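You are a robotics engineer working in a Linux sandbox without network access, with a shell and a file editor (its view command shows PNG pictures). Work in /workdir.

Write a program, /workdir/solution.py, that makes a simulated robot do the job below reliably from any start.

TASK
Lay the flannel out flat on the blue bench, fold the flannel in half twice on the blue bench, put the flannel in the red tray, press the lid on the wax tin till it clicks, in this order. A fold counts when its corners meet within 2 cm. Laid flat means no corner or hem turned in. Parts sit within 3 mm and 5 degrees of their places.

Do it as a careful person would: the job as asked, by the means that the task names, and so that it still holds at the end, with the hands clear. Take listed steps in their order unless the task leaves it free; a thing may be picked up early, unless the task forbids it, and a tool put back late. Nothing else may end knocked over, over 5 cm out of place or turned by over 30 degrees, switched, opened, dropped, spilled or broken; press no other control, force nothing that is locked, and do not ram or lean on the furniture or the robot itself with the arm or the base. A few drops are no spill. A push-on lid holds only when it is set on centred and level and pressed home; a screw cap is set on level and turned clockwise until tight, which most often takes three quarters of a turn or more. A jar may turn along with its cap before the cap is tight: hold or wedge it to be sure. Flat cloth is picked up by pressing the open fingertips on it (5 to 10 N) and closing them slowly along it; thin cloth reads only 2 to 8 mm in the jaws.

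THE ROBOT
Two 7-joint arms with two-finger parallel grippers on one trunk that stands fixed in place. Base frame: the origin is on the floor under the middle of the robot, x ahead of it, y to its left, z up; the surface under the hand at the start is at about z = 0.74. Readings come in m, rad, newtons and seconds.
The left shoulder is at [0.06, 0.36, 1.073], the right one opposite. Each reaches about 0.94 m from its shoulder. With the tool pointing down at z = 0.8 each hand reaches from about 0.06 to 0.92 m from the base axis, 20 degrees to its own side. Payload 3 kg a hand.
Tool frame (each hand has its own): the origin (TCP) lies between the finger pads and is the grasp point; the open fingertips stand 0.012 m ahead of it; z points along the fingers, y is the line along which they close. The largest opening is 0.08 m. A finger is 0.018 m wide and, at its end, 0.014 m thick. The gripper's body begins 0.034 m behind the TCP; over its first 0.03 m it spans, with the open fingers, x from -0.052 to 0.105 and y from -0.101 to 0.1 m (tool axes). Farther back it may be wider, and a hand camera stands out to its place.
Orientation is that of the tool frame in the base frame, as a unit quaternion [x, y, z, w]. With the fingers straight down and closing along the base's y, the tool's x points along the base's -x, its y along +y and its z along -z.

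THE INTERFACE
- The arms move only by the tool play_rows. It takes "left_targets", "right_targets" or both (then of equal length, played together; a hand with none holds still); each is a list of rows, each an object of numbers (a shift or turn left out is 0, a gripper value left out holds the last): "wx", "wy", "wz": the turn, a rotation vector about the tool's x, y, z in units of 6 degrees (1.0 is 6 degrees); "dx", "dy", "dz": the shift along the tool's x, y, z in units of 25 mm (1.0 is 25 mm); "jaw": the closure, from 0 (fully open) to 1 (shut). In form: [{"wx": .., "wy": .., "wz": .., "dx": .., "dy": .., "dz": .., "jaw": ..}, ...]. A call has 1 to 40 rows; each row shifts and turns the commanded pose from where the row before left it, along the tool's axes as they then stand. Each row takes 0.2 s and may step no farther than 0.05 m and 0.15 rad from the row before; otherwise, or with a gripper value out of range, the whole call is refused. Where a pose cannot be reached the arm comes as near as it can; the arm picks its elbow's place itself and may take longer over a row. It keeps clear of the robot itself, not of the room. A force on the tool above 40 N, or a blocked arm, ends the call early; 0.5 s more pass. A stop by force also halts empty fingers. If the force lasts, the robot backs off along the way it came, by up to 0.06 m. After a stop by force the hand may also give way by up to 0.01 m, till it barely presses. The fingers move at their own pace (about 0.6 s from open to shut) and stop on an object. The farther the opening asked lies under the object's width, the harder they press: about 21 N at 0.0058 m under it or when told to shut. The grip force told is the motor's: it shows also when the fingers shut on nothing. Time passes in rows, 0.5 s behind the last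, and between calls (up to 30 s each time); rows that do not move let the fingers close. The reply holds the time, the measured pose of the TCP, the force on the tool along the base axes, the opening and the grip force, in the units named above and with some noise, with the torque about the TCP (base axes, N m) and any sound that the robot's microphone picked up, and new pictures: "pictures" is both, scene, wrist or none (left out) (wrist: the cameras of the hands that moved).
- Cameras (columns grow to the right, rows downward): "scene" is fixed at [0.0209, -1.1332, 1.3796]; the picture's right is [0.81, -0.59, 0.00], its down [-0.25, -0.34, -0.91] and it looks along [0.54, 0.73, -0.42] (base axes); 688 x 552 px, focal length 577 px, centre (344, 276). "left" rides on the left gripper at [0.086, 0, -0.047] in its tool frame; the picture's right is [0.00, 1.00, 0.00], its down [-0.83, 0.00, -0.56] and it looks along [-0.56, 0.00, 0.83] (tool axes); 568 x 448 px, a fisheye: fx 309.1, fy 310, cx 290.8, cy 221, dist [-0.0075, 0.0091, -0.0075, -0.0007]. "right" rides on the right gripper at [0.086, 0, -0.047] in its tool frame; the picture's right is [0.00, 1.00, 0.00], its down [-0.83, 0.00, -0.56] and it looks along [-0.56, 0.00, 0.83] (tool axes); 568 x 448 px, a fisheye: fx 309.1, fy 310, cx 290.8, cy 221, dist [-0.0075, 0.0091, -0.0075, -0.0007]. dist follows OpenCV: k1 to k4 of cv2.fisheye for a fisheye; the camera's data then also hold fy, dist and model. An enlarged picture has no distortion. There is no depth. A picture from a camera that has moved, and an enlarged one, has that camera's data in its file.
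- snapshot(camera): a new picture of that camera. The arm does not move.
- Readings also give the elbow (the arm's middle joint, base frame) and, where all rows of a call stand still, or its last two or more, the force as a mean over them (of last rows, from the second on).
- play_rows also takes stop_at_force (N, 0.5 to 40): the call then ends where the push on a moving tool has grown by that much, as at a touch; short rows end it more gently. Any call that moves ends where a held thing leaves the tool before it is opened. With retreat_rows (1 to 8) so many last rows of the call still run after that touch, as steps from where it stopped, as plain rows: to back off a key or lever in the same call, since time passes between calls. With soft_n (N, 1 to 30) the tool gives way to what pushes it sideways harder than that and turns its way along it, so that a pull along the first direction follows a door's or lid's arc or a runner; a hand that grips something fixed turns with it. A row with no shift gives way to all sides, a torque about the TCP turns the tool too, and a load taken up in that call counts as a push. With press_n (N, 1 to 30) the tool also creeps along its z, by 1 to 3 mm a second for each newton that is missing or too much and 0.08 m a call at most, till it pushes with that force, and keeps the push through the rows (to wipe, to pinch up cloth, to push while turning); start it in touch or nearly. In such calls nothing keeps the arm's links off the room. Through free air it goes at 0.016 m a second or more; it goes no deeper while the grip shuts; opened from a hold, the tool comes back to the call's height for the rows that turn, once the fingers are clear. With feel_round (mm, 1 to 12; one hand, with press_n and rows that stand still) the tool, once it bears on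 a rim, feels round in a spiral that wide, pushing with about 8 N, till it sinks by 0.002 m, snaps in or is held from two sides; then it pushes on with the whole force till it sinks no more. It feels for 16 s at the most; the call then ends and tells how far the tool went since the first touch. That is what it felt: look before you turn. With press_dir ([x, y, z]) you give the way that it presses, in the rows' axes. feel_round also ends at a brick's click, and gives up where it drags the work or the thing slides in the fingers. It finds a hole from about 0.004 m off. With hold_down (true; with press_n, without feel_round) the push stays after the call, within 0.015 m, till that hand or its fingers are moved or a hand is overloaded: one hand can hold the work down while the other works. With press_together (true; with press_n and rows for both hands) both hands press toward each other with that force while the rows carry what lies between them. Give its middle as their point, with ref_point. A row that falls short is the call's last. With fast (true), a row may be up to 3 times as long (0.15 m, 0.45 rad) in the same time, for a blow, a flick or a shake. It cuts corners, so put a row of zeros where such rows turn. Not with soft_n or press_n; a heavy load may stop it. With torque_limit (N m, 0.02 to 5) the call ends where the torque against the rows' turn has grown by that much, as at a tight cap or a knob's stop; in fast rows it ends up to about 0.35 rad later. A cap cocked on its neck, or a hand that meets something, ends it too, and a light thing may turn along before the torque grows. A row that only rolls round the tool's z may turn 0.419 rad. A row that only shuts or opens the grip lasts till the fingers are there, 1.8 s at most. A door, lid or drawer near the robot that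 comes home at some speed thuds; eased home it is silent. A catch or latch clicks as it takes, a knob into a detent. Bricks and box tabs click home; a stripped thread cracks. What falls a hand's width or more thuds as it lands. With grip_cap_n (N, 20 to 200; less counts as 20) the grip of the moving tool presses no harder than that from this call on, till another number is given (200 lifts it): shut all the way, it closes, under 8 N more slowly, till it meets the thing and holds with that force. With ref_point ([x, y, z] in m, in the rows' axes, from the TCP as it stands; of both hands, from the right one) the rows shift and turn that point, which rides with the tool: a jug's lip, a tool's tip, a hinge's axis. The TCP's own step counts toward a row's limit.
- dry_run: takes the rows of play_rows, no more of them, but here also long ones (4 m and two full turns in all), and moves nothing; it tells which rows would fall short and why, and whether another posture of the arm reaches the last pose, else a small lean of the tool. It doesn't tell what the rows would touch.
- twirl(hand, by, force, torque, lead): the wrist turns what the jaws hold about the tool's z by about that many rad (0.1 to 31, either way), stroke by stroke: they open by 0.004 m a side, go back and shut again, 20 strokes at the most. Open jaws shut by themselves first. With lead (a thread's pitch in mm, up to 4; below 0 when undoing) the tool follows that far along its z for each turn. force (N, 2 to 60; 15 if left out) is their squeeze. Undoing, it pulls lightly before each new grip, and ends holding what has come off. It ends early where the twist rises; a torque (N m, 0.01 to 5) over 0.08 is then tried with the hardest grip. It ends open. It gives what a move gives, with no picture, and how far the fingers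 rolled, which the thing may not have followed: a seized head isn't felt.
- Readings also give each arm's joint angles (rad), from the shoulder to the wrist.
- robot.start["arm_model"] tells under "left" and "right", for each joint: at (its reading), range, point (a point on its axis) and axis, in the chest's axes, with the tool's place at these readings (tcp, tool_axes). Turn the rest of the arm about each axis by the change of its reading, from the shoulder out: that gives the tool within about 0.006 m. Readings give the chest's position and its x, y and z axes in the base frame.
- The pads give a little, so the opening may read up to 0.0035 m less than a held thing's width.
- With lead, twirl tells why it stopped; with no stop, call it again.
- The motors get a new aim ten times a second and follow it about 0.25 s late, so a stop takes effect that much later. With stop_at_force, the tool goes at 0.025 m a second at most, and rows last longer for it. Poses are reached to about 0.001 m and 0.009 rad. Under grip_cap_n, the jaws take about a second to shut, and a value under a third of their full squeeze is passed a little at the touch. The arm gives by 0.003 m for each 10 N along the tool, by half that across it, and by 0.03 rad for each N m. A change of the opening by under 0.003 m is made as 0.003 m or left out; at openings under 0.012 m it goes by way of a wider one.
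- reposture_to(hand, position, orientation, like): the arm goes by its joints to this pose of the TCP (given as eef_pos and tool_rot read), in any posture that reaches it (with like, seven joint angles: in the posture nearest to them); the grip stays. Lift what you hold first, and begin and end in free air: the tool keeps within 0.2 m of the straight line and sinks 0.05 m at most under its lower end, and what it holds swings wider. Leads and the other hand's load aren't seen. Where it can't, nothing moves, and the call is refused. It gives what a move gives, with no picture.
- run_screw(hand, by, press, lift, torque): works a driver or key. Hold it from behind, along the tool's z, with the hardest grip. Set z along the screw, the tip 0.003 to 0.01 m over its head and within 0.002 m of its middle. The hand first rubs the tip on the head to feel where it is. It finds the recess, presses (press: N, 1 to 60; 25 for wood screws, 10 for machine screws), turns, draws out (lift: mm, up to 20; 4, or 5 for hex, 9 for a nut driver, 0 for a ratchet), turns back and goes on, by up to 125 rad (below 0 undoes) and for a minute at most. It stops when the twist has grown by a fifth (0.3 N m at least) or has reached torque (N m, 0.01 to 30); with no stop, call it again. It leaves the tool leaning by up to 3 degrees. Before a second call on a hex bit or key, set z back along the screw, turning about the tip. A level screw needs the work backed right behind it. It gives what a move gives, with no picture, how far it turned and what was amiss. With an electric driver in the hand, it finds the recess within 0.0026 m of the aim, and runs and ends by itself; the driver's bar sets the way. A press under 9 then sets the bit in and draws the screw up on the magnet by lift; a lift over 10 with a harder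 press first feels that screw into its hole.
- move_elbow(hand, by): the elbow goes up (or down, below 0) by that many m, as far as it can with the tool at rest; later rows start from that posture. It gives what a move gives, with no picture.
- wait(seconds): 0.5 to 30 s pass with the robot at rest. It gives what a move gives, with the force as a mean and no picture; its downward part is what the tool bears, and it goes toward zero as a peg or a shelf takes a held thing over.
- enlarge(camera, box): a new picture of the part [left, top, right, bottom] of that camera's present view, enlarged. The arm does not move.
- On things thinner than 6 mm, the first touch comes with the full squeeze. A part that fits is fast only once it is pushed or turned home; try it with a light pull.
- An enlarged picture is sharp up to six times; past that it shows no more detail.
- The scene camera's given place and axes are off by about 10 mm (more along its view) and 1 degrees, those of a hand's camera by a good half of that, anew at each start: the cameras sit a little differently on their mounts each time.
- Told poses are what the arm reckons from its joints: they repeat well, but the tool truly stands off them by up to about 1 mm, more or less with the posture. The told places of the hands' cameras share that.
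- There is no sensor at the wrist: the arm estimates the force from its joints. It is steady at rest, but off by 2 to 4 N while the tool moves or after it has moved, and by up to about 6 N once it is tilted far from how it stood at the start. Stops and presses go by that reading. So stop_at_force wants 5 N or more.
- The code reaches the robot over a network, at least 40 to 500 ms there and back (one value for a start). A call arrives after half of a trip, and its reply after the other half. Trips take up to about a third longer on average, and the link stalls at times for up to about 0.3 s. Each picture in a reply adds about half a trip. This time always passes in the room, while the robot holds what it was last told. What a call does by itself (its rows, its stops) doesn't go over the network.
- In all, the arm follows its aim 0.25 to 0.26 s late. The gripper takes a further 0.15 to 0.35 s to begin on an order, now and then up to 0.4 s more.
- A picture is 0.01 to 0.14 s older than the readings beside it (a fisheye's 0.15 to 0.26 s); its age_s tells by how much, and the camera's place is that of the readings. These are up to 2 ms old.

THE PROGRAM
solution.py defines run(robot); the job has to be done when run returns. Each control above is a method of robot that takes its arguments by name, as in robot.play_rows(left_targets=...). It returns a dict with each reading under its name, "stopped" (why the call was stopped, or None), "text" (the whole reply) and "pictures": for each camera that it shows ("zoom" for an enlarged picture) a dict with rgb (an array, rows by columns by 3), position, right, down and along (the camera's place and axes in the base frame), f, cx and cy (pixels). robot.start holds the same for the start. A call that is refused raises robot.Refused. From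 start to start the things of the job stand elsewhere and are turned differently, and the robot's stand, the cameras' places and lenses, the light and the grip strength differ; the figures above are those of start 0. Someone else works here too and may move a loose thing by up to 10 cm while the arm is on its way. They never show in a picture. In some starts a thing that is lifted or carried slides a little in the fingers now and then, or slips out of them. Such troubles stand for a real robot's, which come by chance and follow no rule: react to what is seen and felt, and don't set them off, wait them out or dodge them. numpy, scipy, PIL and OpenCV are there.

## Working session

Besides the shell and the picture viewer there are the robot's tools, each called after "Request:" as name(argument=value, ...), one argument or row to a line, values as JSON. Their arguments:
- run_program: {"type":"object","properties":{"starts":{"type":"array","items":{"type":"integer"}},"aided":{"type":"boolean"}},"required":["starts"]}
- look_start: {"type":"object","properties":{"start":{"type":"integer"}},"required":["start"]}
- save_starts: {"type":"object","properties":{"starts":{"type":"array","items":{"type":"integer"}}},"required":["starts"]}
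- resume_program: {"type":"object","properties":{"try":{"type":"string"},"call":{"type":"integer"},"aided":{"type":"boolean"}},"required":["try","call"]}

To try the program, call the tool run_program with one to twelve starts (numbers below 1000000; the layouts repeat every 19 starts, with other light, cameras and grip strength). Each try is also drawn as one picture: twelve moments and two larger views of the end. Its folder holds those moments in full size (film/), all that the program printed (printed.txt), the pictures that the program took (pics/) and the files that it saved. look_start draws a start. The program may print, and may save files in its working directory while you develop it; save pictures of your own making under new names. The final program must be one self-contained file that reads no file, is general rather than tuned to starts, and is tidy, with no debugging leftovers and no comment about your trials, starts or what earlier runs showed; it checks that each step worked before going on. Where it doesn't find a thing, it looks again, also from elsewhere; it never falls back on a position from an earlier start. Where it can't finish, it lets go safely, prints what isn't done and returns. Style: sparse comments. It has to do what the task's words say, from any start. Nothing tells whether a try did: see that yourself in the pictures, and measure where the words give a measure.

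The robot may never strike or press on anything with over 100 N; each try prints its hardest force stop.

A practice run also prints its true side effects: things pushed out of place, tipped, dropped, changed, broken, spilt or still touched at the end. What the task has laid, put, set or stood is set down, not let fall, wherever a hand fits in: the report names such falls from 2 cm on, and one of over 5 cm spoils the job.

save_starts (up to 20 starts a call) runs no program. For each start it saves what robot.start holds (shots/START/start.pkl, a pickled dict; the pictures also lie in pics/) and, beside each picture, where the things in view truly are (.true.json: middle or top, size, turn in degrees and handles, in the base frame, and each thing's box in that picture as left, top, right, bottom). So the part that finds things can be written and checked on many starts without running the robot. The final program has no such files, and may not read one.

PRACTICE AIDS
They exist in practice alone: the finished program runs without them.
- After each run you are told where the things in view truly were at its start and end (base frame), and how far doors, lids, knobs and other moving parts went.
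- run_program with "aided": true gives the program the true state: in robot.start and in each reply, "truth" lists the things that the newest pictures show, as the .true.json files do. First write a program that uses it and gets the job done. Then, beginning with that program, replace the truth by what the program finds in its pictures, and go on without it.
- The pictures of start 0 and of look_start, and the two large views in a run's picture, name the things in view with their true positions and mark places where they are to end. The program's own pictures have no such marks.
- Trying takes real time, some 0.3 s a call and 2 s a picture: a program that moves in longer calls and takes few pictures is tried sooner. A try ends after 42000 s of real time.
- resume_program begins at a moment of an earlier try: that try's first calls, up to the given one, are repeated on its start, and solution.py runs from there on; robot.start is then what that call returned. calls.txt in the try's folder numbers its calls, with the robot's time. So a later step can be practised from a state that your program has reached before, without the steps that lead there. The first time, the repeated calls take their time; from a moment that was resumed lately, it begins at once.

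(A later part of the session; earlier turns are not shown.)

View /workdir/tmp/m.png

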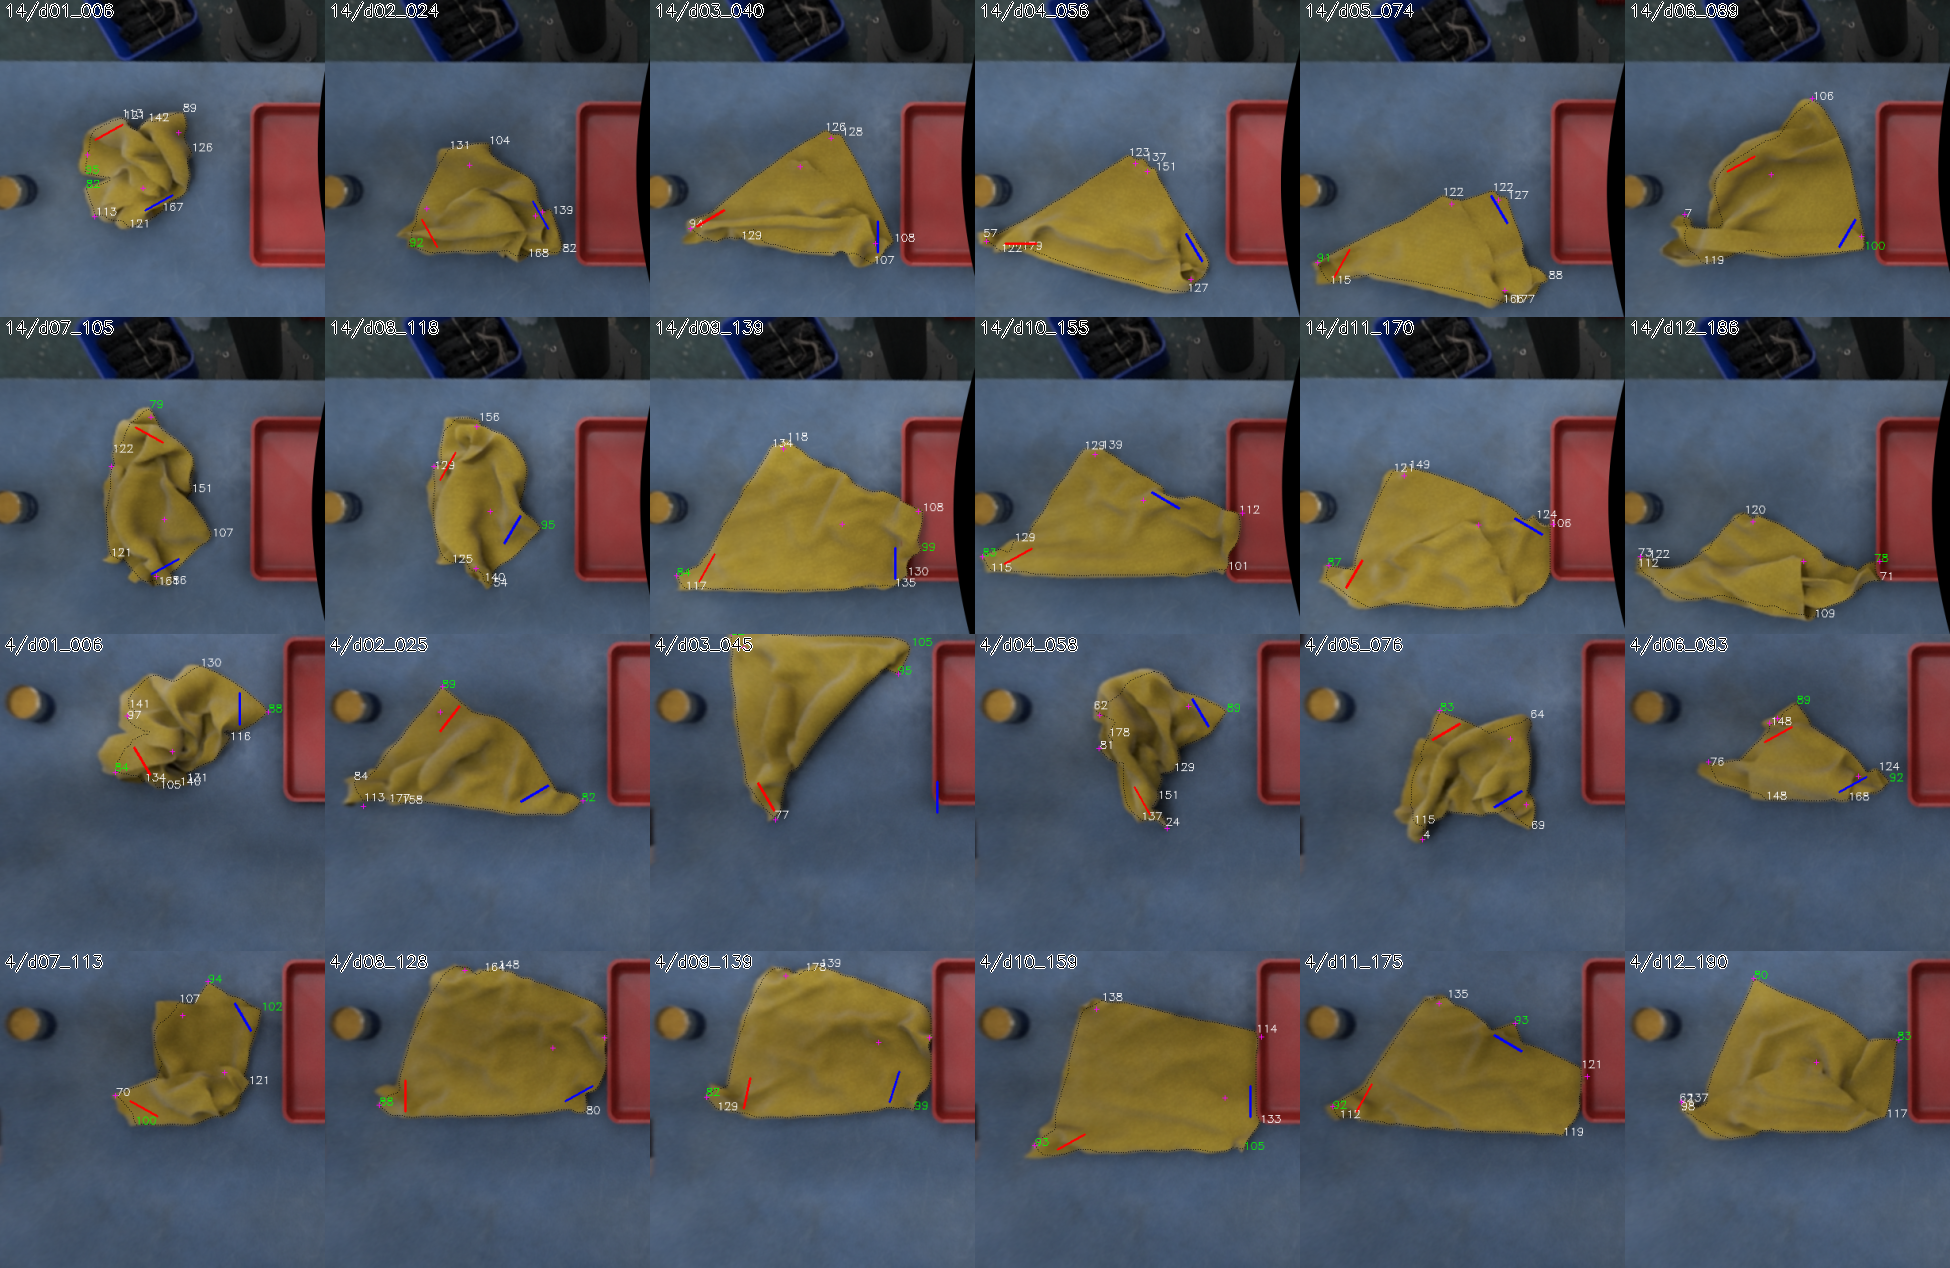

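```bash
cd /workdir; for n in 1 2 3 4; do echo "--- x$n"; cat dev/x$n.py; done; grep -h '^X' runs/013_start10/printed.txt runs/014_start10/printed.txt runs/016_start10/printed.txt | cut -c1-250; python3 dev/fb.py 012 019 | cut -c1-230
```

```text
--- x1
def xpinch(f, hand, xy, yaw, force, opening, mode, lift=0.04, back=True):
    arms = f.arms
    P = lambda z: {hand: pose(xy, z, yaw)}
    arms.move({hand: pose(arms.place(hand), max(arms.place(hand)[2], TOUCH + 0.05), yaw)}, P(TOUCH + 0.05), P(TOUCH + 0.02), P(TOUCH + 0.012), opening=opening)
    f.touch_down(P(TOUCH), force)
    z0 = arms.place(hand)[2]
    if mode == 'cap':
        arms.jaws([hand], 0, grip_cap_n=30)
    elif mode == 'hard':
        arms.jaws([hand], 0, grip_cap_n=200)
    else:
        n = int(opening / mode)
        arms.play({hand: [dict(jaw=closure(opening * (1 - (k + 1) / n))) for k in range(n)] + [dict(dx=0.0)] * 2}, press_n=force, grip_cap_n=200)
    w0 = arms.width(hand)
    r = arms.move(P(TOUCH + lift), rest=1, pictures='wrist')
    t = arms.truth['flannel']
    print('X', hand, xy, yaw, 'F', force, 'open', opening, mode, 'z0 %.4f' % z0, 'w', w0, arms.width(hand), 'g', arms.state[hand + '_gripper_force'], np.round(t['own_corners'], 3).tolist())
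    if back:
        arms.move(P(TOUCH + 0.012))
        f.touch_down(P(TOUCH), 5)
        arms.jaws([hand], opening)


def setup(robot):
    cell = Cell(robot)
    cell.bench = Bench(0.36)
    return cell, Flannel(cell)


def run(robot):
    cell, f = setup(robot)
    f.arms.move({'left': pose([0.5, 0.2], 1.0, -90), 'right': pose([0.5, -0.1], 0.9, 90)})
    for xy, yaw, force, opening, mode in [((0.5, -0.1), 90, 7, 0.045, 0.003), ((0.5, -0.1), 90, 15, 0.045, 'cap'), ((0.5, -0.1), 90, 7, 0.08, 'cap'),
                                          ((0.5, -0.1), 90, 15, 0.08, 0.004), ((0.5, -0.1), 90, 25, 0.06, 'cap')]:
        xpinch(f, 'right', xy, yaw, force, opening, mode)
--- x2
def run(robot):
    cell, f = setup(robot)
    arms = f.arms
    arms.move({'left': pose([0.45, -0.05], 0.95, -90), 'right': pose([0.5, -0.42], 1.0, 90)})
    straddle(f, {'left': (np.array([0.411, -0.105]), heading(0))}, yaws={'left': -90})
    p = arms.pose('left')
    L = lambda x, y, z: {'left': pose([x, y], TOUCH + z, -90)}
    arms.move(L(p[0] + 0.003, p[1], 0.03), L(p[0] + 0.03, p[1], 0.09), L(p[0] + 0.08, p[1], 0.14), L(p[0] + 0.1, p[1], 0.2), step=0.03, rest=1, pictures='both')
    tell(f, 'lifted')
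    x = 0.55 - 0.0825 + 0.03
    arms.move(L(x + 0.12, 0.23, 0.2), L(x + 0.125, 0.23, 0.16), rest=2, pictures='both')
    tell(f, 'over tray')
    arms.move(*(L(x + d, 0.23, z) for d, z in [(0.12, 0.125), (0.10, 0.095), (0.015, 0.03), (0, 0.012)]), step=0.015, pictures='both')
    tell(f, 'laid')
    arms.jaws(['left'], 0.04)
    arms.move(L(x, 0.23, 0.1), L(0.55, 0.32, 0.25), rest=2, pictures='both')
    tell(f, 'end')
--- x3
def run(robot):
    cell, f = setup(robot)
    arms = f.arms
    out = heading(45)
    arms.move({'left': pose([0.68, 0.05], 0.85, -45), 'right': pose([0.55, -0.2], 0.85, 90)}, pictures='wrist')
    c = sides(f, 'start')
    ideal = lambda c: c[0, :2] + c[2, :2] - c[1, :2]
    k = ideal(c)
    rub(f, 'left', k - out * 0.028, k - out * 0.055, 8, -45)
    c = sides(f, 'inward')
    k = ideal(c)
    arms.move({'right': pose([0.55, -0.12], TOUCH + 0.02, 90)}, opening=0)
    f.touch_down({'right': pose([0.55, -0.12], TOUCH, 90)}, 15)
    arms.stay(['right'], 2, press_n=15, hold_down=True)
    rub(f, 'left', k - out * 0.08, k + out * 0.01, 7, -45)
    c = sides(f, 'outward')
    k = ideal(c)
    rub(f, 'left', k - out * 0.02, k + out * 0.01, 12, -45)
    c = sides(f, 'outward2')
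--- x4
def run(robot):
    cell, f = setup(robot)
    arms = f.arms
    arms.elbows_out()
    for turn, span in ((0, 0.125), (-30, 0.14), (30, 0.14), (-60, 0.17), (60, 0.17), (-90, 0.2), (90, 0.2)):
        pair = Pair([0.52, -0.1], turn, span, [-90, 90])
        arms.can(*cell.route(pair, HOVER), pair.at(TOUCH))
    A, B, C, D = np.array([[0.398, 0.051], [0.407, -0.277], [0.732, -0.271], [0.729, 0.06]])
    d = unit(A + B - C - D)
    e = unit(D - C)
    inside = 0.022
    straddle(f, {'left': (D - e * 0.035, d), 'right': (C + e * 0.035, d)}, 0.04, inside, yaws={'left': bearing(-d) - 90, 'right': bearing(-d) + 90})
    turn_over(f, HANDS, d, norm(A + B - C - D) / 2 - 2 * inside)
    cell.look(Pair([0.5, -0.11], 0, 0.3, [-90, 90]))
    tell(f, 'fold1')
    M, N = (3 * A + D) / 4, (3 * B + C) / 4
    d = unit(M - N)
    arms.move({'left': pose([0.45, 0.3], 1.0, -90), 'right': pose([0.5, -0.26], 1.0, 0)})
    inside = 0.028
    straddle(f, {'right': (N, d)}, 0.046, inside, yaws={'right': bearing(d) - 90})
    turn_over(f, ['right'], d, norm(M - N) - 2 * inside)
    cell.look(Pair([0.5, -0.05], 0, 0.3, [-90, 90]))
    tell(f, 'fold2')
X right (0.5, -0.1) 90 F 7 open 0.045 0.003 z0 0.7561 w 0.0052 0.0052 g 25.5 [[0.56, -0.175, 0.742], [0.572, -0.154, 0.745], [0.556, -0.179, 0.745], [0.546, -0.167, 0.744]]
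X right (0.5, -0.1) 90 F 15 open 0.045 cap z0 0.7558 w 0.0072 0.006 g 33.4 [[0.564, -0.176, 0.741], [0.571, -0.158, 0.745], [0.555, -0.184, 0.746], [0.534, -0.173, 0.744]]
X right (0.5, -0.1) 90 F 7 open 0.08 cap z0 0.7562 w 0.0044 0.0044 g 31.8 [[0.56, -0.17, 0.744], [0.558, -0.154, 0.749], [0.547, -0.177, 0.752], [0.514, -0.169, 0.745]]
X right (0.5, -0.1) 90 F 15 open 0.08 0.004 z0 0.7558 w 0.0092 0.0056 g 24.4 [[0.53, -0.164, 0.741], [0.545, -0.155, 0.742], [0.526, -0.173, 0.751], [0.503, -0.165, 0.753]]
X right (0.5, -0.1) 90 F 25 open 0.06 cap z0 0.7550 w 0.0068 0.0064 g 28.9 [[0.52, -0.162, 0.746], [0.532, -0.149, 0.748], [0.523, -0.169, 0.761], [0.509, -0.168, 0.772]]
X shut gaps [0.002 0.011 0.013 0.014 0.021 0.022] [[0.554, -0.181, 0.741], [0.576, -0.185, 0.749], [0.574, -0.186, 0.741], [0.564, -0.177, 0.741]] 0.24 0.78 w [0.008, 0.0448]
X lifted gaps [0.007 0.014 0.015 0.018 0.023 0.029] [[0.513, -0.165, 0.799], [0.542, -0.161, 0.79], [0.53, -0.17, 0.792], [0.519, -0.162, 0.798]] 0.06 0.963 w [0.004, 0.0448]
X over tray gaps [0.009 0.017 0.018 0.022 0.028 0.035] [[0.59, 0.171, 0.764], [0.625, 0.175, 0.756], [0.611, 0.165, 0.757], [0.597, 0.176, 0.763]] 0.07 0.928 w [0.004, 0.0448]
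X laid gaps [0.011 0.024 0.024 0.027 0.048 0.05 ] [[0.579, 0.145, 0.745], [0.627, 0.16, 0.759], [0.627, 0.149, 0.745], [0.603, 0.148, 0.745]] 0.23 0.783 w [0.004, 0.0448]
X end gaps [0.012 0.024 0.024 0.028 0.048 0.052] [[0.58, 0.145, 0.745], [0.629, 0.161, 0.759], [0.628, 0.149, 0.745], [0.604, 0.148, 0.745]] 0.26 0.781 w [0.04, 0.0448]
X shut gaps [0.286 0.294 0.311 0.329 0.428 0.435] [[0.424, 0.059, 0.75], [0.421, -0.27, 0.752], [0.715, -0.265, 0.752], [0.71, 0.046, 0.741]] 0.89 0.761 w [0.0024, 0.0024]
X top gaps [0.145 0.153 0.313 0.329 0.347 0.361] [[0.424, 0.059, 0.75], [0.421, -0.27, 0.752], [0.574, -0.269, 0.874], [0.568, 0.044, 0.863]] 0.53 0.878 w [0.0024, 0.0024]
X landed gaps [0.013 0.029 0.311 0.311 0.322 0.322] [[0.399, 0.05, 0.745], [0.417, -0.271, 0.751], [0.43, -0.271, 0.759], [0.426, 0.04, 0.748]] 0.45 0.762 w [0.0024, 0.0024]
X released gaps [0.013 0.03  0.311 0.317 0.327 0.334] [[0.402, 0.055, 0.747], [0.416, -0.272, 0.741], [0.405, -0.279, 0.76], [0.378, 0.037, 0.751]] 0.51 0.76 w [0.05, 0.0504]
X fold1 gaps [0.013 0.03  0.311 0.317 0.327 0.334] [[0.402, 0.055, 0.747], [0.416, -0.272, 0.741], [0.405, -0.279, 0.76], [0.378, 0.037, 0.751]] 0.51 0.76 w [0.0448, 0.0452]
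X shut gaps [0.02  0.032 0.314 0.322 0.329 0.339] [[0.404, 0.055, 0.747], [0.432, -0.273, 0.757], [0.415, -0.284, 0.757], [0.378, 0.036, 0.751]] 0.5 0.763 w [0.0448, 0.002]
X top gaps [0.032 0.087 0.149 0.153 0.216 0.222] [[0.404, 0.055, 0.747], [0.487, -0.151, 0.849], [0.494, -0.064, 0.827], [0.378, 0.036, 0.751]] 0.33 0.881 w [0.0448, 0.002]
X landed gaps [0.033 0.047 0.066 0.088 0.103 0.115] [[0.404, 0.055, 0.747], [0.478, -0.017, 0.754], [0.464, 0.028, 0.744], [0.376, 0.037, 0.751]] 0.27 0.772 w [0.0448, 0.002]
X released gaps [0.034 0.063 0.064 0.088 0.114 0.124] [[0.404, 0.058, 0.747], [0.478, -0.029, 0.752], [0.463, 0.032, 0.745], [0.375, 0.04, 0.752]] 0.28 0.773 w [0.0448, 0.0504]
X fold2 gaps [0.034 0.063 0.064 0.088 0.114 0.124] [[0.404, 0.058, 0.747], [0.478, -0.029, 0.752], [0.463, 0.032, 0.745], [0.375, 0.04, 0.752]] 0.28 0.773 w [0.0448, 0.0452]
/012_start1 fold 0 way 1.0 w ['0.0023', '0.0025'] before u [-164.7 -164.1  170.3  169.9] v [-164.8  163.2 -170.4  167.6]
      hang z [34. 34. 34. 33.] v [-166.   164.4 -168.6  170.2]  end u [-151.1 -148.1 -144.3 -143.5] v [-166.7  164.2 -170.7  169.1] z [1. 2. 1. 1.]
/012_start1 fold 1 way -1.0 w ['0.0021', '0.0042'] before u [-159.7 -163.6  171.3  176.2] v [-79.3 -72.6 -78.3 -73.7]
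      hang z [60. 36. 37. 32.] v [-21.7   6.2   7.2   8.2]  end u [-144. -159. -147. -160.] v [-100.  -78.  -76.  -71.] z [1. 4. 1. 3.]
012_start10 fold 0 way 1.0 w ['0.0024', '0.0024'] before u [-155.6 -157.7  173.5  172.4] v [-165.   162.  -161.9  167.1]
      hang z [38. 40. 33. 35.] v [-164.9  160.5 -163.4  167.8]  end u [-149.7 -145.4 -139.  -146.1] v [-170.5  156.7 -170.8  161.8] z [10. 10.  1.  1.]
012_start10 fold 1 way -1.0 w ['0.0024', '0.0036'] before u [-158.9 -159.2  173.4  168.3] v [-75.3 -64.6 -73.5 -72.7]
      hang z [37. 35. 36. 40.] v [-1. -4.  4.  1.]  end u [-153. -151. -141. -131.] v [-74. -75. -66. -71.] z [9. 1. 1. 1.]
/012_start3 fold 0 way 1.0 w ['0.003', '0.0025'] before u [-166.1 -163.9  167.8  170.1] v [-166.7  167.3 -173.9  164.1]
      hang z [35. 34. 36. 35.] v [-168.2  169.2 -167.8  166.8]  end u [-151.9 -152.3 -145.6 -148.7] v [-168.   169.3 -171.4  166.7] z [1. 3. 1. 1.]
/012_start5 fold 0 way 1.0 w ['0.0024', '0.0024'] before u [-162.9 -163.5  172.1  167.5] v [-167.5  170.5 -164.   167.1]
      hang z [37. 33. 35. 34.] v [-166.8  169.7 -165.4  162.5]  end u [-145.  -147.9 -144.1 -142.2] v [-168.8  169.6 -168.4  168.5] z [3. 1. 1. 1.]
/012_start6 fold 0 way 1.0 w ['0.0026', '0.0026'] before u [-163.5 -164.3  165.5  168.8] v [-168.8  169.2 -168.2  162.9]
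      hang z [36. 37. 38. 37.] v [-168.8  167.7 -165.   166.1]  end u [-150.1 -142.2 -142.3 -124.3] v [-169.5  168.5 -164.6  160.2] z [2. 4. 1. 1.]
/012_start8 fold 0 way 1.0 w ['0.0026', '0.0026'] before u [-164.9 -163.1  168.1  167.4] v [-162.5  168.6 -166.5  170.9]
      hang z [37. 49. 36. 37.] v [-162.7  156.2 -163.9  170.4]  end u [-149.5 -131.6 -142.9 -140.4] v [-165.1  151.1 -165.9  172.4] z [2. 3. 1. 1.]
/012_start8 HOLD fold 1 ['MISHAP a pinch has missed']
/012_start9 fold 0 way 1.0 w ['0.0022', '0.0022'] before u [-159.7 -161.   170.   171.6] v [-163.5  162.1 -164.9  162.8]
      hang z [50. 55. 35. 37.] v [-160.6  170.3 -169.3  159.5]  end u [-128.4 -130.9 -149.1 -140.8] v [-164.8  169.5 -169.2  161.6] z [5. 1. 1. 1.]
/019_start1 fold 0 way 1.0 w ['0.0023', '0.0023'] before u [-158.7 -163.2  161.8  165.5] v [-170.8  152.7 -166.4  167.7]
      hang z [34. 40. 36. 36.] v [-165.9  159.2 -163.8  170.4]  end u [-147.9 -141.9 -109.1  -69.8] v [-166.6  155.9 -165.3  159.7] z [1. 5. 1. 1.]
/019_start1 fold 0 way 1.0 w ['0.0023', '0.0025'] before u [-162.9 -166.7  162.5  165.8] v [-165.8  161.8 -163.8  164.2]
      hang z [37. 36. 40. 34.] v [-164.9  165.3 -165.1  164.7]  end u [-141.  -149.6 -108.5 -139. ] v [-165.2  162.6 -164.   165.4] z [1. 6. 1. 1.]
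/019_start1 fold 1 way -1.0 w ['0.0017', '0.0023'] before u [-156.8 -155.8  171.1  173.8] v [-75.8 -43.3 -82.6 -71.9]
      hang z [39.  7. 38.  1.] v [-62.  82. -94.  74.]  end u [-144. -190. -133. -127.] v [-60.  94. -98. 103.] z [3. 1. 1. 1.]
019_start11 fold 0 way 1.0 w ['0.0023', '0.0025'] before u [-164.6 -168.5  161.3  166.3] v [-167.3  160.7 -163.2  162.1]
      hang z [35. 34. 37. 35.] v [-167.1  166.8 -164.4  164.7]  end u [-148.2 -148.2 -140.3 -141.9] v [-168.9  167.4 -167.1  167.6] z [1. 1. 1. 1.]
019_start11 fold 1 way -1.0 w ['0.0029', '0.0025'] before u [-162.5 -160.7  173.8  173.9] v [-82.3 -74.5 -81.2 -74.8]
      hang z [52. 14. 41.  2.] v [-19.5   9.5 -26.5  36.5]  end u [-130. -167. -120. -124.] v [-69. -52. -81.  -7.] z [3. 1. 1. 1.]
019_start12 fold 0 way 1.0 w ['0.0025', '0.0025'] before u [-165.9 -164.5  169.1  164.1] v [-164.1  170.7 -163.4  166.8]
      hang z [35. 35. 35. 38.] v [-166.9  168.4 -166.6  165. ]  end u [-144.3 -145.4 -141.9 -142.1] v [-167.7  169.5 -169.2  168.1] z [2. 3. 1. 1.]
019_start12 fold 1 way -1.0 w ['0.0068', '0.0068'] before u [-161.5 -163.   175.6  174.3] v [-79.8 -77.5 -83.2 -79.8]
      hang z [36. 32. 34. 31.] v [ 2.  1. -5.  2.]  end u [-153. -152. -137. -142.] v [-81. -82. -86. -80.] z [4. 3. 1. 2.]
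/019_start3 HOLD fold 0 ['MISHAP a pinch has missed']
/019_start3 fold 0 way 1.0 w ['0.0024', '0.0025'] before u [-155.3 -162.9  166.7  171.1] v [-162.5  165.6 -166.8  165.2]
      hang z [41. 34. 35. 35.] v [-160.8  165.3 -169.6  165.1]  end u [-142.7 -153.1 -138.5 -147.7] v [-159.7  166.6 -169.9  165. ] z [14.  3.  1.  1.]
```

```bash
cd /workdir; cat dev/x5.py dev/x6.py; grep -n "fell short" -B7 runs/019_start1/log.txt runs/019_start14/log.txt runs/019_start4/log.txt | cut -c1-330; tail -n 40 runs/019_start1/log.txt | head -5 | cut -c1-200
```

```text
def sweep_open(f, hand, inward, opening):
    arms = f.arms
    n = 4
    dy = float(-np.sign(arms.rotation(hand).inv().apply(np.r_[inward, 0])[1]) * (opening - 0.004) / 2 / n / 0.025)
    arms.play({hand: [dict(jaw=closure(0.004 + (opening - 0.004) * min((k + 1) / n, 1)), dy=dy * (k > 0)) for k in range(n + 1)]}, grip_cap_n=200)


def run(robot):
    cell, f = setup(robot)
    arms = f.arms
    arms.move({'left': pose([0.45, -0.05], 0.95, -90), 'right': pose([0.5, -0.42], 1.0, 90)})
    straddle(f, {'left': (np.array([0.411, -0.105]), heading(0))}, yaws={'left': -90})
    p = arms.pose('left')
    L = lambda x, y, z, yaw=-90: {'left': pose([x, y], TOUCH + z, yaw)}
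    arms.move(L(p[0] + 0.003, p[1], 0.03), L(p[0] + 0.03, p[1], 0.09), L(p[0] + 0.08, p[1], 0.14), L(p[0] + 0.1, p[1], 0.19), step=0.03, rest=1, pictures='wrist')
    tell(f, 'lifted')
    y = 0.23 + 0.065
    arms.move(L(0.55, y - 0.40, 0.19, -180), rest=2, pictures='wrist')
    tell(f, 'turned')
    arms.move(*(L(0.55, y - d, z, -180) for d, z in [(0.38, 0.15), (0.30, 0.09), (0.22, 0.06)]), step=0.025, pictures='both')
    tell(f, 'dragged')
    arms.move(*(L(0.55, y - d, z, -180) for d, z in [(0.15, 0.055), (0.08, 0.04)]), step=0.02, pictures='both')
    tell(f, 'over rim')
    arms.move(*(L(0.55, y - d, z, -180) for d, z in [(0.02, 0.022), (0, 0.015)]), step=0.015, pictures='both')
    tell(f, 'laid')
    sweep_open(f, 'left', heading(-90), 0.024)
    arms.move(L(0.55, y + 0.01, 0.1, -180), L(0.55, 0.34, 0.25, -90), rest=2, pictures='both')
    tell(f, 'end')
def iron(f, hand, corner, out, s0, force, yaw):
    arms = f.arms
    P = lambda z: {hand: pose(corner - out * s0, z, yaw)}
    arms.move(P(TOUCH + 0.06), P(TOUCH + 0.02), P(TOUCH + 0.012), opening=0.013)
    f.touch_down(P(TOUCH), force)
    n = 8
    dy = float(np.sign(arms.rotation(hand).inv().apply(np.r_[out, 0])[1]) * 0.067 / 2 / n / 0.025)
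    arms.play({hand: [dict(jaw=closure(0.013 + 0.067 * min((k + 1) / n, 1)), dy=dy * (k > 0)) for k in range(n + 1)]}, press_n=force)
    arms.move({hand: pose(corner - out * 0.03, TOUCH + 0.08, yaw)}, rest=2, pictures='wrist')


def run(robot):
    cell, f = setup(robot)
    arms = f.arms
    out = heading(45)
    arms.move({'left': pose([0.68, 0.05], 0.85, -45), 'right': pose([0.55, -0.25], 1.0, 90)}, pictures='wrist')
    c = sides(f, 'start')
    ideal = lambda c: c[0, :2] + c[2, :2] - c[1, :2]
    for force in (7, 12):
        iron(f, 'left', ideal(c), out, 0.068, force, -45)
        c = sides(f, 'ironed')
    cell.look(Pair([0.55, -0.11], 0, 0.3, [-90, 90]))
runs/019_start1/log.txt-239-#139 play_rows t=311.3 real=15.2 stop=None l:[  0.5079  -0.0703   0.7564 -29.7961   0.2439] F[-2.8, -1.6, 7.4] w0.0122 g0.7 r:[  0.6843  -0.1501   0.7554 119.7425  -0.115 ] F[-1.8, -0.7, 7.7] w0.0139 g5.6
runs/019_start1/log.txt-240-#140 play_rows t=312.5 real=11.3 stop=None l:[  0.5079  -0.0704   0.7565 -29.7963   0.1626] F[-2.7, -1.5, 6.4] w0.0122 g1.0 r:[  0.6842  -0.1504   0.7555 119.5858  -0.1153] F[-1.4, 0.8, 5.7] w0.0139 g6.1
runs/019_start1/log.txt-241-#141 play_rows t=318.9 real=92.9 stop=None l:[  0.5074  -0.0706   0.7566 -29.9072  -0.0296] F[0.5, -2.1, 10.5] w0.0065 g17.0 r:[  0.6848  -0.1518   0.7558 119.3305   0.1399] F[-1.1, -0.3, 6.6] w0.0038 g37.0
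runs/019_start1/log.txt-242-#142 play_rows t=320.1 real=17.5 stop=stopped in row 1 (left hand): the arm was blocked (arm near the other arm); the commanded pose is now the measured one l:[  0.5076  -0.0707   0.7582 -29.6562   0.0814] F[-1.8, -2.5, 3.6] w0.0061 g14.6 r:[  0.684   -0.1502   0.7563 119.5858   0.1242] F[-0.2, -0.8, 
runs/019_start1/log.txt-243-    TEXT left hand out of reach, approached as far as the arm can: row 1 (row 1: the arm would meet the other arm; short by 0.013 m and 0.0 rad)
runs/019_start1/log.txt-244-#143 play_rows t=321.0 real=13.4 stop=None l:[  0.5077  -0.0705   0.7599 -29.7967  -0.0589] F[-2.0, -2.1, 2.3] w0.0048 g37.2 r:[  0.6829  -0.1497   0.7834 119.586    0.0577] F[-0.4, -0.5, -0.4] w0.0038 g37.1
runs/019_start1/log.txt-245-    TEXT left hand out of reach, approached as far as the arm can: row 1 (row 1: the arm would meet the other arm; short by 0.026 m and 0.0 rad)
runs/019_start1/log.txt:246:MISHAP an arm fell short
--
runs/019_start14/log.txt-188-#108 play_rows t=255.0 real=13.9 stop=None l:[   0.7111   -0.0929    0.7554 -149.7304    0.0898] F[0.4, 2.6, 3.5] w0.0446 g0.0 r:[  0.4951  -0.1183   0.7561 -29.907    0.2215] F[-2.2, -0.9, 4.2] w0.0446 g0.0
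runs/019_start14/log.txt-189-#109 play_rows t=256.2 real=13.8 stop=None l:[   0.7116   -0.0934    0.7551 -149.8693    0.2595] F[-0.2, 2.7, 5.4] w0.0442 g0.0 r:[  0.4953  -0.1181   0.7559 -29.9073   0.251 ] F[-3.2, -1.9, 7.2] w0.0446 g0.1
runs/019_start14/log.txt-190-#110 play_rows t=257.3 real=12.3 stop=None l:[   0.7043   -0.092     0.7549 -149.6166    0.512 ] F[4.2, 0.2, 6.5] w0.0449 g1.1 r:[  0.503   -0.1164   0.7557 -29.6563   0.2508] F[-3.9, -1.1, 6.2] w0.0446 g0.0
runs/019_start14/log.txt-191-#111 play_rows t=265.7 real=89.1 stop=None l:[   0.7041   -0.0905    0.7559 -149.8416    0.2513] F[1.6, 1.1, 7.3] w0.0026 g20.9 r:[  0.5049  -0.1175   0.7559 -30.0189   0.421 ] F[-0.3, 2.8, 7.7] w0.0063 g5.2
runs/019_start14/log.txt-192-#112 play_rows t=266.8 real=12.3 stop=stopped in row 1 (right hand): the arm was blocked; the commanded pose is now the measured one l:[   0.7037   -0.0893    0.7639 -149.7279    1.1455] F[1.2, 1.1, -1.3] w0.0026 g21.1 r:[  0.4994  -0.1152   0.7635 -29.4351  -0.2799] F[-1.1, -1.9, 0.9] w0.003 g21.0
runs/019_start14/log.txt-193-#113 play_rows t=268.8 real=24.4 stop=None l:[   0.7002   -0.0945    0.8147 -150.3437   -0.0293] F[0.6, 1.1, -0.8] w0.0026 g20.8 r:[  0.5028  -0.1165   0.8015 -29.9076  -0.2806] F[-0.5, -0.3, -1.4] w0.003 g20.8
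runs/019_start14/log.txt-194-    TEXT right hand out of reach, approached as far as the arm can: row 2 (row 2: the arm would meet the other arm; short by 0.013 m and 0.0 rad)
runs/019_start14/log.txt:195:MISHAP an arm fell short
--
runs/019_start4/log.txt-109-#65 play_rows t=161.2 real=81.9 stop=stopped in row 5 (left hand): the held thing left the tool; the commanded pose is now the measured one l:[  0.4396   0.0015   0.7571 -60.0014   0.1831] F[-1.3, 0.5, 0.4] w0.013 g0.6 r:[  0.5676  -0.0845   0.7548 120.0958   0.1869] F[-0.7, 0.0, 1.4] w0.0103 g26.0
runs/019_start4/log.txt-110-#66 play_rows t=162.5 real=13.2 stop=None l:[  0.4398   0.0014   0.7561 -60.1003   0.2819] F[-2.6, 3.4, 8.8] w0.0132 g0.4 r:[  0.568   -0.0843   0.7543 120.0948   0.2441] F[-2.1, -0.8, 8.0] w0.0101 g25.7
runs/019_start4/log.txt-111-#67 play_rows t=163.9 real=13.5 stop=None l:[  0.4398   0.0013   0.7562 -60.1006   0.1827] F[-2.1, 3.3, 7.1] w0.0132 g1.0 r:[  0.5681  -0.0842   0.7543 120.0948   0.2441] F[-2.3, -1.1, 8.5] w0.0101 g25.6
runs/019_start4/log.txt-112-#68 play_rows t=165.4 real=14.1 stop=None l:[  0.4396   0.0006   0.7569 -60.1008   0.2663] F[-1.9, 0.2, 7.0] w0.0086 g19.5 r:[  0.5681  -0.0842   0.7543 120.0948   0.2441] F[-2.2, -0.9, 8.5] w0.0101 g25.4
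runs/019_start4/log.txt-113-#69 play_rows t=167.0 real=11.6 stop=None l:[  0.4384   0.0023   0.7752 -60.1012  -0.1671] F[-0.7, 0.1, -2.9] w0.0022 g32.0 r:[  0.5672  -0.0843   0.7763 120.0978  -0.1566] F[-2.5, 0.3, 1.2] w0.0101 g26.3
runs/019_start4/log.txt-114-#70 play_rows t=168.4 real=12.9 stop=None l:[  0.4376   0.0002   0.8289 -60.0018  -0.1146] F[-0.5, 1.2, -0.7] w0.0022 g31.9 r:[  0.5632  -0.0878   0.8545 120.0978  -0.1566] F[1.7, 1.5, 0.3] w0.0101 g25.9
runs/019_start4/log.txt-115-    TEXT left hand out of reach, approached as far as the arm can: row 2 (row 2: the arm would meet the other arm; short by 0.025 m and 0.0 rad)
runs/019_start4/log.txt:116:MISHAP an arm fell short
    TRUE [[0.659, -0.152, 0.741], [0.743, -0.13, 0.741], [0.575, -0.176, 0.742], [0.493, -0.073, 0.741]] 0.28 0.784
RING [ 0.4333 -0.4118  0.0248] 0.00017
FOUND tin [array([ 0.433 , -0.4111]), array([ 0.4333, -0.4118])] [ 0.4332 -0.4115] {'wax tin': [0.432, -0.412, 0.753], 'wax tin lid': [0.542, -0.353, 0.746]}
#155 play_rows t=348.1 real=15.1 stop=None l:[  0.5077  -0.0714   0.7709 -29.7965   0.0518] F[-2.7, -1.7, -0.2] w0.08 g0.0 r:[  0.5417  -0.3542   0.8422 135.4392  -0.0626] F[-0.1, -0.5, 0.5] w0.0798 g
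    TRUE [[0.659, -0.152, 0.741], [0.743, -0.13, 0.741], [0.575, -0.176, 0.742], [0.493, -0.073, 0.741]] 0.28 0.784
```

```bash
cd /workdir; grep -n "is now the measured" -B5 runs/019_start11/log.txt | cut -c1-420;  awk '/MISHAP an arm/{f=1} f' runs/019_start1/log.txt | head -22 | cut -c1-250
```

```text
237-#136 play_rows t=280.7 real=9.9 stop=None l:[   0.6798   -0.0737    0.7663 -119.8419    0.0575] F[-0.9, -0.5, 0.0] w0.0446 g0.0 r:[ 0.5495 -0.1555  0.7675 60.1006  0.1409] F[-0.7, 0.4, 4.0] w0.045 g0.2
238-#137 play_rows t=282.1 real=15.8 stop=stopped in row 3 (right hand): the force on the tool changed by as much as was asked; the commanded pose now lies on the row's line, as far along as t l:[   0.68     -0.0729    0.7571 -119.8419    0.    ] F[0.0, 0.0, 1.1] w0.0446 g0.0 r:[ 0.5504 -0.1563  0.7592 60.1019 -0.1303] F[0.6, -0.3, 2.7] w0.045 g0.2
239-#138 play_rows t=283.3 real=13.6 stop=None l:[   0.6807   -0.0729    0.7561 -119.7425   -0.3132] F[-1.1, 0.4, 6.0] w0.0448 g0.6 r:[ 0.5503 -0.1564  0.7584 60.101  -0.1147] F[-1.0, -2.0, 7.9] w0.045 g0.1
240-#139 play_rows t=284.4 real=12.6 stop=None l:[   0.6808   -0.073     0.756  -119.7422   -0.4698] F[-1.8, 0.9, 7.8] w0.0448 g1.6 r:[ 0.5504 -0.1567  0.7585 60.101  -0.1147] F[-0.7, -1.0, 6.0] w0.045 g0.8
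241-#140 play_rows t=285.4 real=9.3 stop=None l:[   0.6744   -0.0753    0.7562 -119.586    -0.0577] F[2.0, 0.0, 8.6] w0.0445 g0.1 r:[ 0.5579 -0.1534  0.7584 60.101  -0.2139] F[-4.7, -0.5, 6.8] w0.0452 g0.5
242:#141 play_rows t=288.7 real=34.5 stop=stopped in row 6 (right hand): the held thing left the tool; the commanded pose is now the measured one l:[   0.6731   -0.0758    0.7565 -119.485    -0.4865] F[0.0, -0.6, 2.6] w0.0057 g0.3 r:[ 0.5597 -0.1541  0.7593 59.7459 -0.0148] F[-1.0, 1.3, 3.8] w0.0061 g2.3
243-#142 play_rows t=290.0 real=14.4 stop=None l:[   0.6737   -0.0761    0.7559 -119.485    -0.4865] F[-2.3, -0.5, 8.1] w0.0059 g1.3 r:[ 0.5607 -0.1543  0.759  59.5894  0.085 ] F[-4.0, 0.5, 6.2] w0.0063 g2.6
244-#143 play_rows t=291.3 real=17.0 stop=None l:[   0.674    -0.0764    0.756  -119.3284   -0.5861] F[-3.0, -0.9, 7.5] w0.0025 g41.8 r:[ 0.5603 -0.1544  0.7589 59.5894  0.085 ] F[-0.7, 1.6, 7.1] w0.0034 g41.5
245:#144 play_rows t=292.0 real=8.9 stop=stopped in row 1 (left hand): the arm was blocked (forearm on the other arm); the commanded pose is now the measured one l:[   0.6736   -0.0763    0.7568 -119.4851   -0.5855] F[-1.6, -0.7, 2.6] w0.0025 g42.3 r:[ 0.5607 -0.1548  0.7598 59.5894  0.085 ] F[-0.1, 1.7, 1.7] w0.0034 g41.9
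246:#145 play_rows t=293.2 real=19.4 stop=stopped in row 1 (left hand): the arm was blocked (arm near the other arm); the commanded pose is now the measured one l:[   0.6739   -0.0759    0.7574 -119.485    -0.4865] F[-1.8, -0.1, 0.7] w0.0025 g41.9 r:[ 0.5603 -0.1548  0.76   59.5899 -0.0714] F[1.1, 2.5, 2.3] w0.0034 g41.8
247:MISHAP stopped in row 1 (left hand): the arm was blocked (arm near the other arm); the commanded pose is now the measured one
248:#146 play_rows t=294.1 real=12.1 stop=stopped in row 1 (left hand): the arm was blocked (forearm on the other arm); the commanded pose is now the measured one l:[   0.6736   -0.0761    0.7589 -119.4851   -0.5855] F[-0.6, -0.8, 1.1] w0.0025 g42.4 r:[ 0.5605 -0.155   0.7613 59.5894  0.085 ] F[-1.3, 1.7, 1.5] w0.0034 g42.2
249-#147 play_rows t=296.1 real=20.8 stop=None l:[   0.6738   -0.0758    0.7588 -119.3284   -0.5861] F[0.4, -0.6, 0.1] w0.0452 g0.1 r:[ 0.5603 -0.1549  0.761  59.5895 -0.0144] F[-2.0, 1.4, 1.5] w0.0448 g0.0
250:#148 play_rows t=297.0 real=11.8 stop=stopped in row 2 (left hand): the arm was blocked (arm near the other arm); the commanded pose is now the measured one l:[   0.6733   -0.0759    0.7736 -119.4857   -0.3299] F[0.7, -0.9, 1.2] w0.0452 g0.0 r:[ 0.5611 -0.1545  0.7759 59.5886  0.3977] F[-0.2, 0.0, 0.6] w0.0448 g0.0 [ 0.3  1.1  0.5  1.2 -0.6  1.  -1.2] [-0.3  0.7  0.7  2.2 -0.8  0.6 -0.1]
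MISHAP an arm fell short
#144 play_rows t=321.8 real=10.5 stop=stopped in row 1 (left hand): the arm was blocked (arm near the other arm); the commanded pose is now the measured one l:[  0.508   -0.0719   0.7623 -29.7965   0.0518] F[-2.1, -3.3, 2.0] w0.0044 g37.1 r:[  0.682 
#145 play_rows t=324.2 real=21.4 stop=None l:[  0.5078  -0.0713   0.7605 -29.6563   0.0521] F[-3.3, -1.0, -0.8] w0.0443 g0.0 r:[  0.682   -0.1488   0.7845 119.5858   0.1153] F[0.1, -0.2, 0.5] w0.0447 g0.1
#146 play_rows t=324.9 real=7.6 stop=stopped in row 1 (left hand): the arm was blocked (arm near the other arm); the commanded pose is now the measured one l:[  0.5077  -0.0713   0.7604 -29.6563   0.0521] F[-3.4, -1.0, -0.7] w0.0443 g0.1 r:[  0.682  
    TRUE [[0.659, -0.152, 0.741], [0.743, -0.13, 0.741], [0.575, -0.176, 0.742], [0.494, -0.073, 0.741]] 0.27 0.784
    TEXT left hand out of reach, approached as far as the arm can: row 1 (row 1: the arm would meet the other arm; short by 0.031 m and 0.0 rad)
TRAY 0.00 [0.706 0.158] 0
TRAYFIT 0.000
#147 play_rows t=326.4 real=12.7 stop=stopped in row 1 (left hand): the arm was blocked (arm near the other arm); the commanded pose is now the measured one l:[  0.5077  -0.0713   0.7605 -29.7965   0.0518] F[-2.9, -1.4, -1.0] w0.0443 g0.1 r:[  0.682 
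    TRUE [[0.659, -0.152, 0.741], [0.743, -0.13, 0.741], [0.575, -0.176, 0.742], [0.494, -0.073, 0.741]] 0.27 0.783
    TEXT left hand out of reach, approached as far as the arm can: row 1 (row 1: the arm would meet the other arm; short by 0.039 m and 0.0 rad)
TRAY 0.00 [0.738 0.2  ] 0
TRAYFIT 0.000
#148 play_rows t=327.9 real=11.8 stop=stopped in row 1 (left hand): the arm was blocked (arm near the other arm); the commanded pose is now the measured one l:[  0.5077  -0.0713   0.7604 -29.6563   0.0521] F[-2.9, -1.4, -0.9] w0.0443 g0.1 r:[  0.682 
    TRUE [[0.659, -0.152, 0.741], [0.743, -0.13, 0.741], [0.575, -0.176, 0.742], [0.494, -0.073, 0.741]] 0.27 0.783
    TEXT left hand out of reach, approached as far as the arm can: row 1 (row 1: the arm would meet the other arm; short by 0.038 m and 0.0 rad)
TRAY 0.00 [0.672 0.446] 0
TRAYFIT 0.000
#149 play_rows t=330.4 real=21.1 stop=None l:[  0.5077  -0.0715   0.7613 -29.6563   0.0521] F[-2.8, -1.0, -1.4] w0.0443 g0.0 r:[  0.6831  -0.148    0.8114 119.586    0.0577] F[-1.3, -1.3, -0.9] w0.0447 g0.0 [ 0.3  0.8  0.5  1.9 -0.6  0.6  0.6] [-0.2 
    TRUE [[0.659, -0.152, 0.741], [0.743, -0.13, 0.741], [0.575, -0.176, 0.742], [0.494, -0.073, 0.741]] 0.27 0.784
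    TEXT left hand out of reach, approached as far as the arm can: row 1 (row 1: the arm would meet the other arm; short by 0.039 m and 0.0 rad)
TRAY 0.00 [0.664 0.194] 0
```

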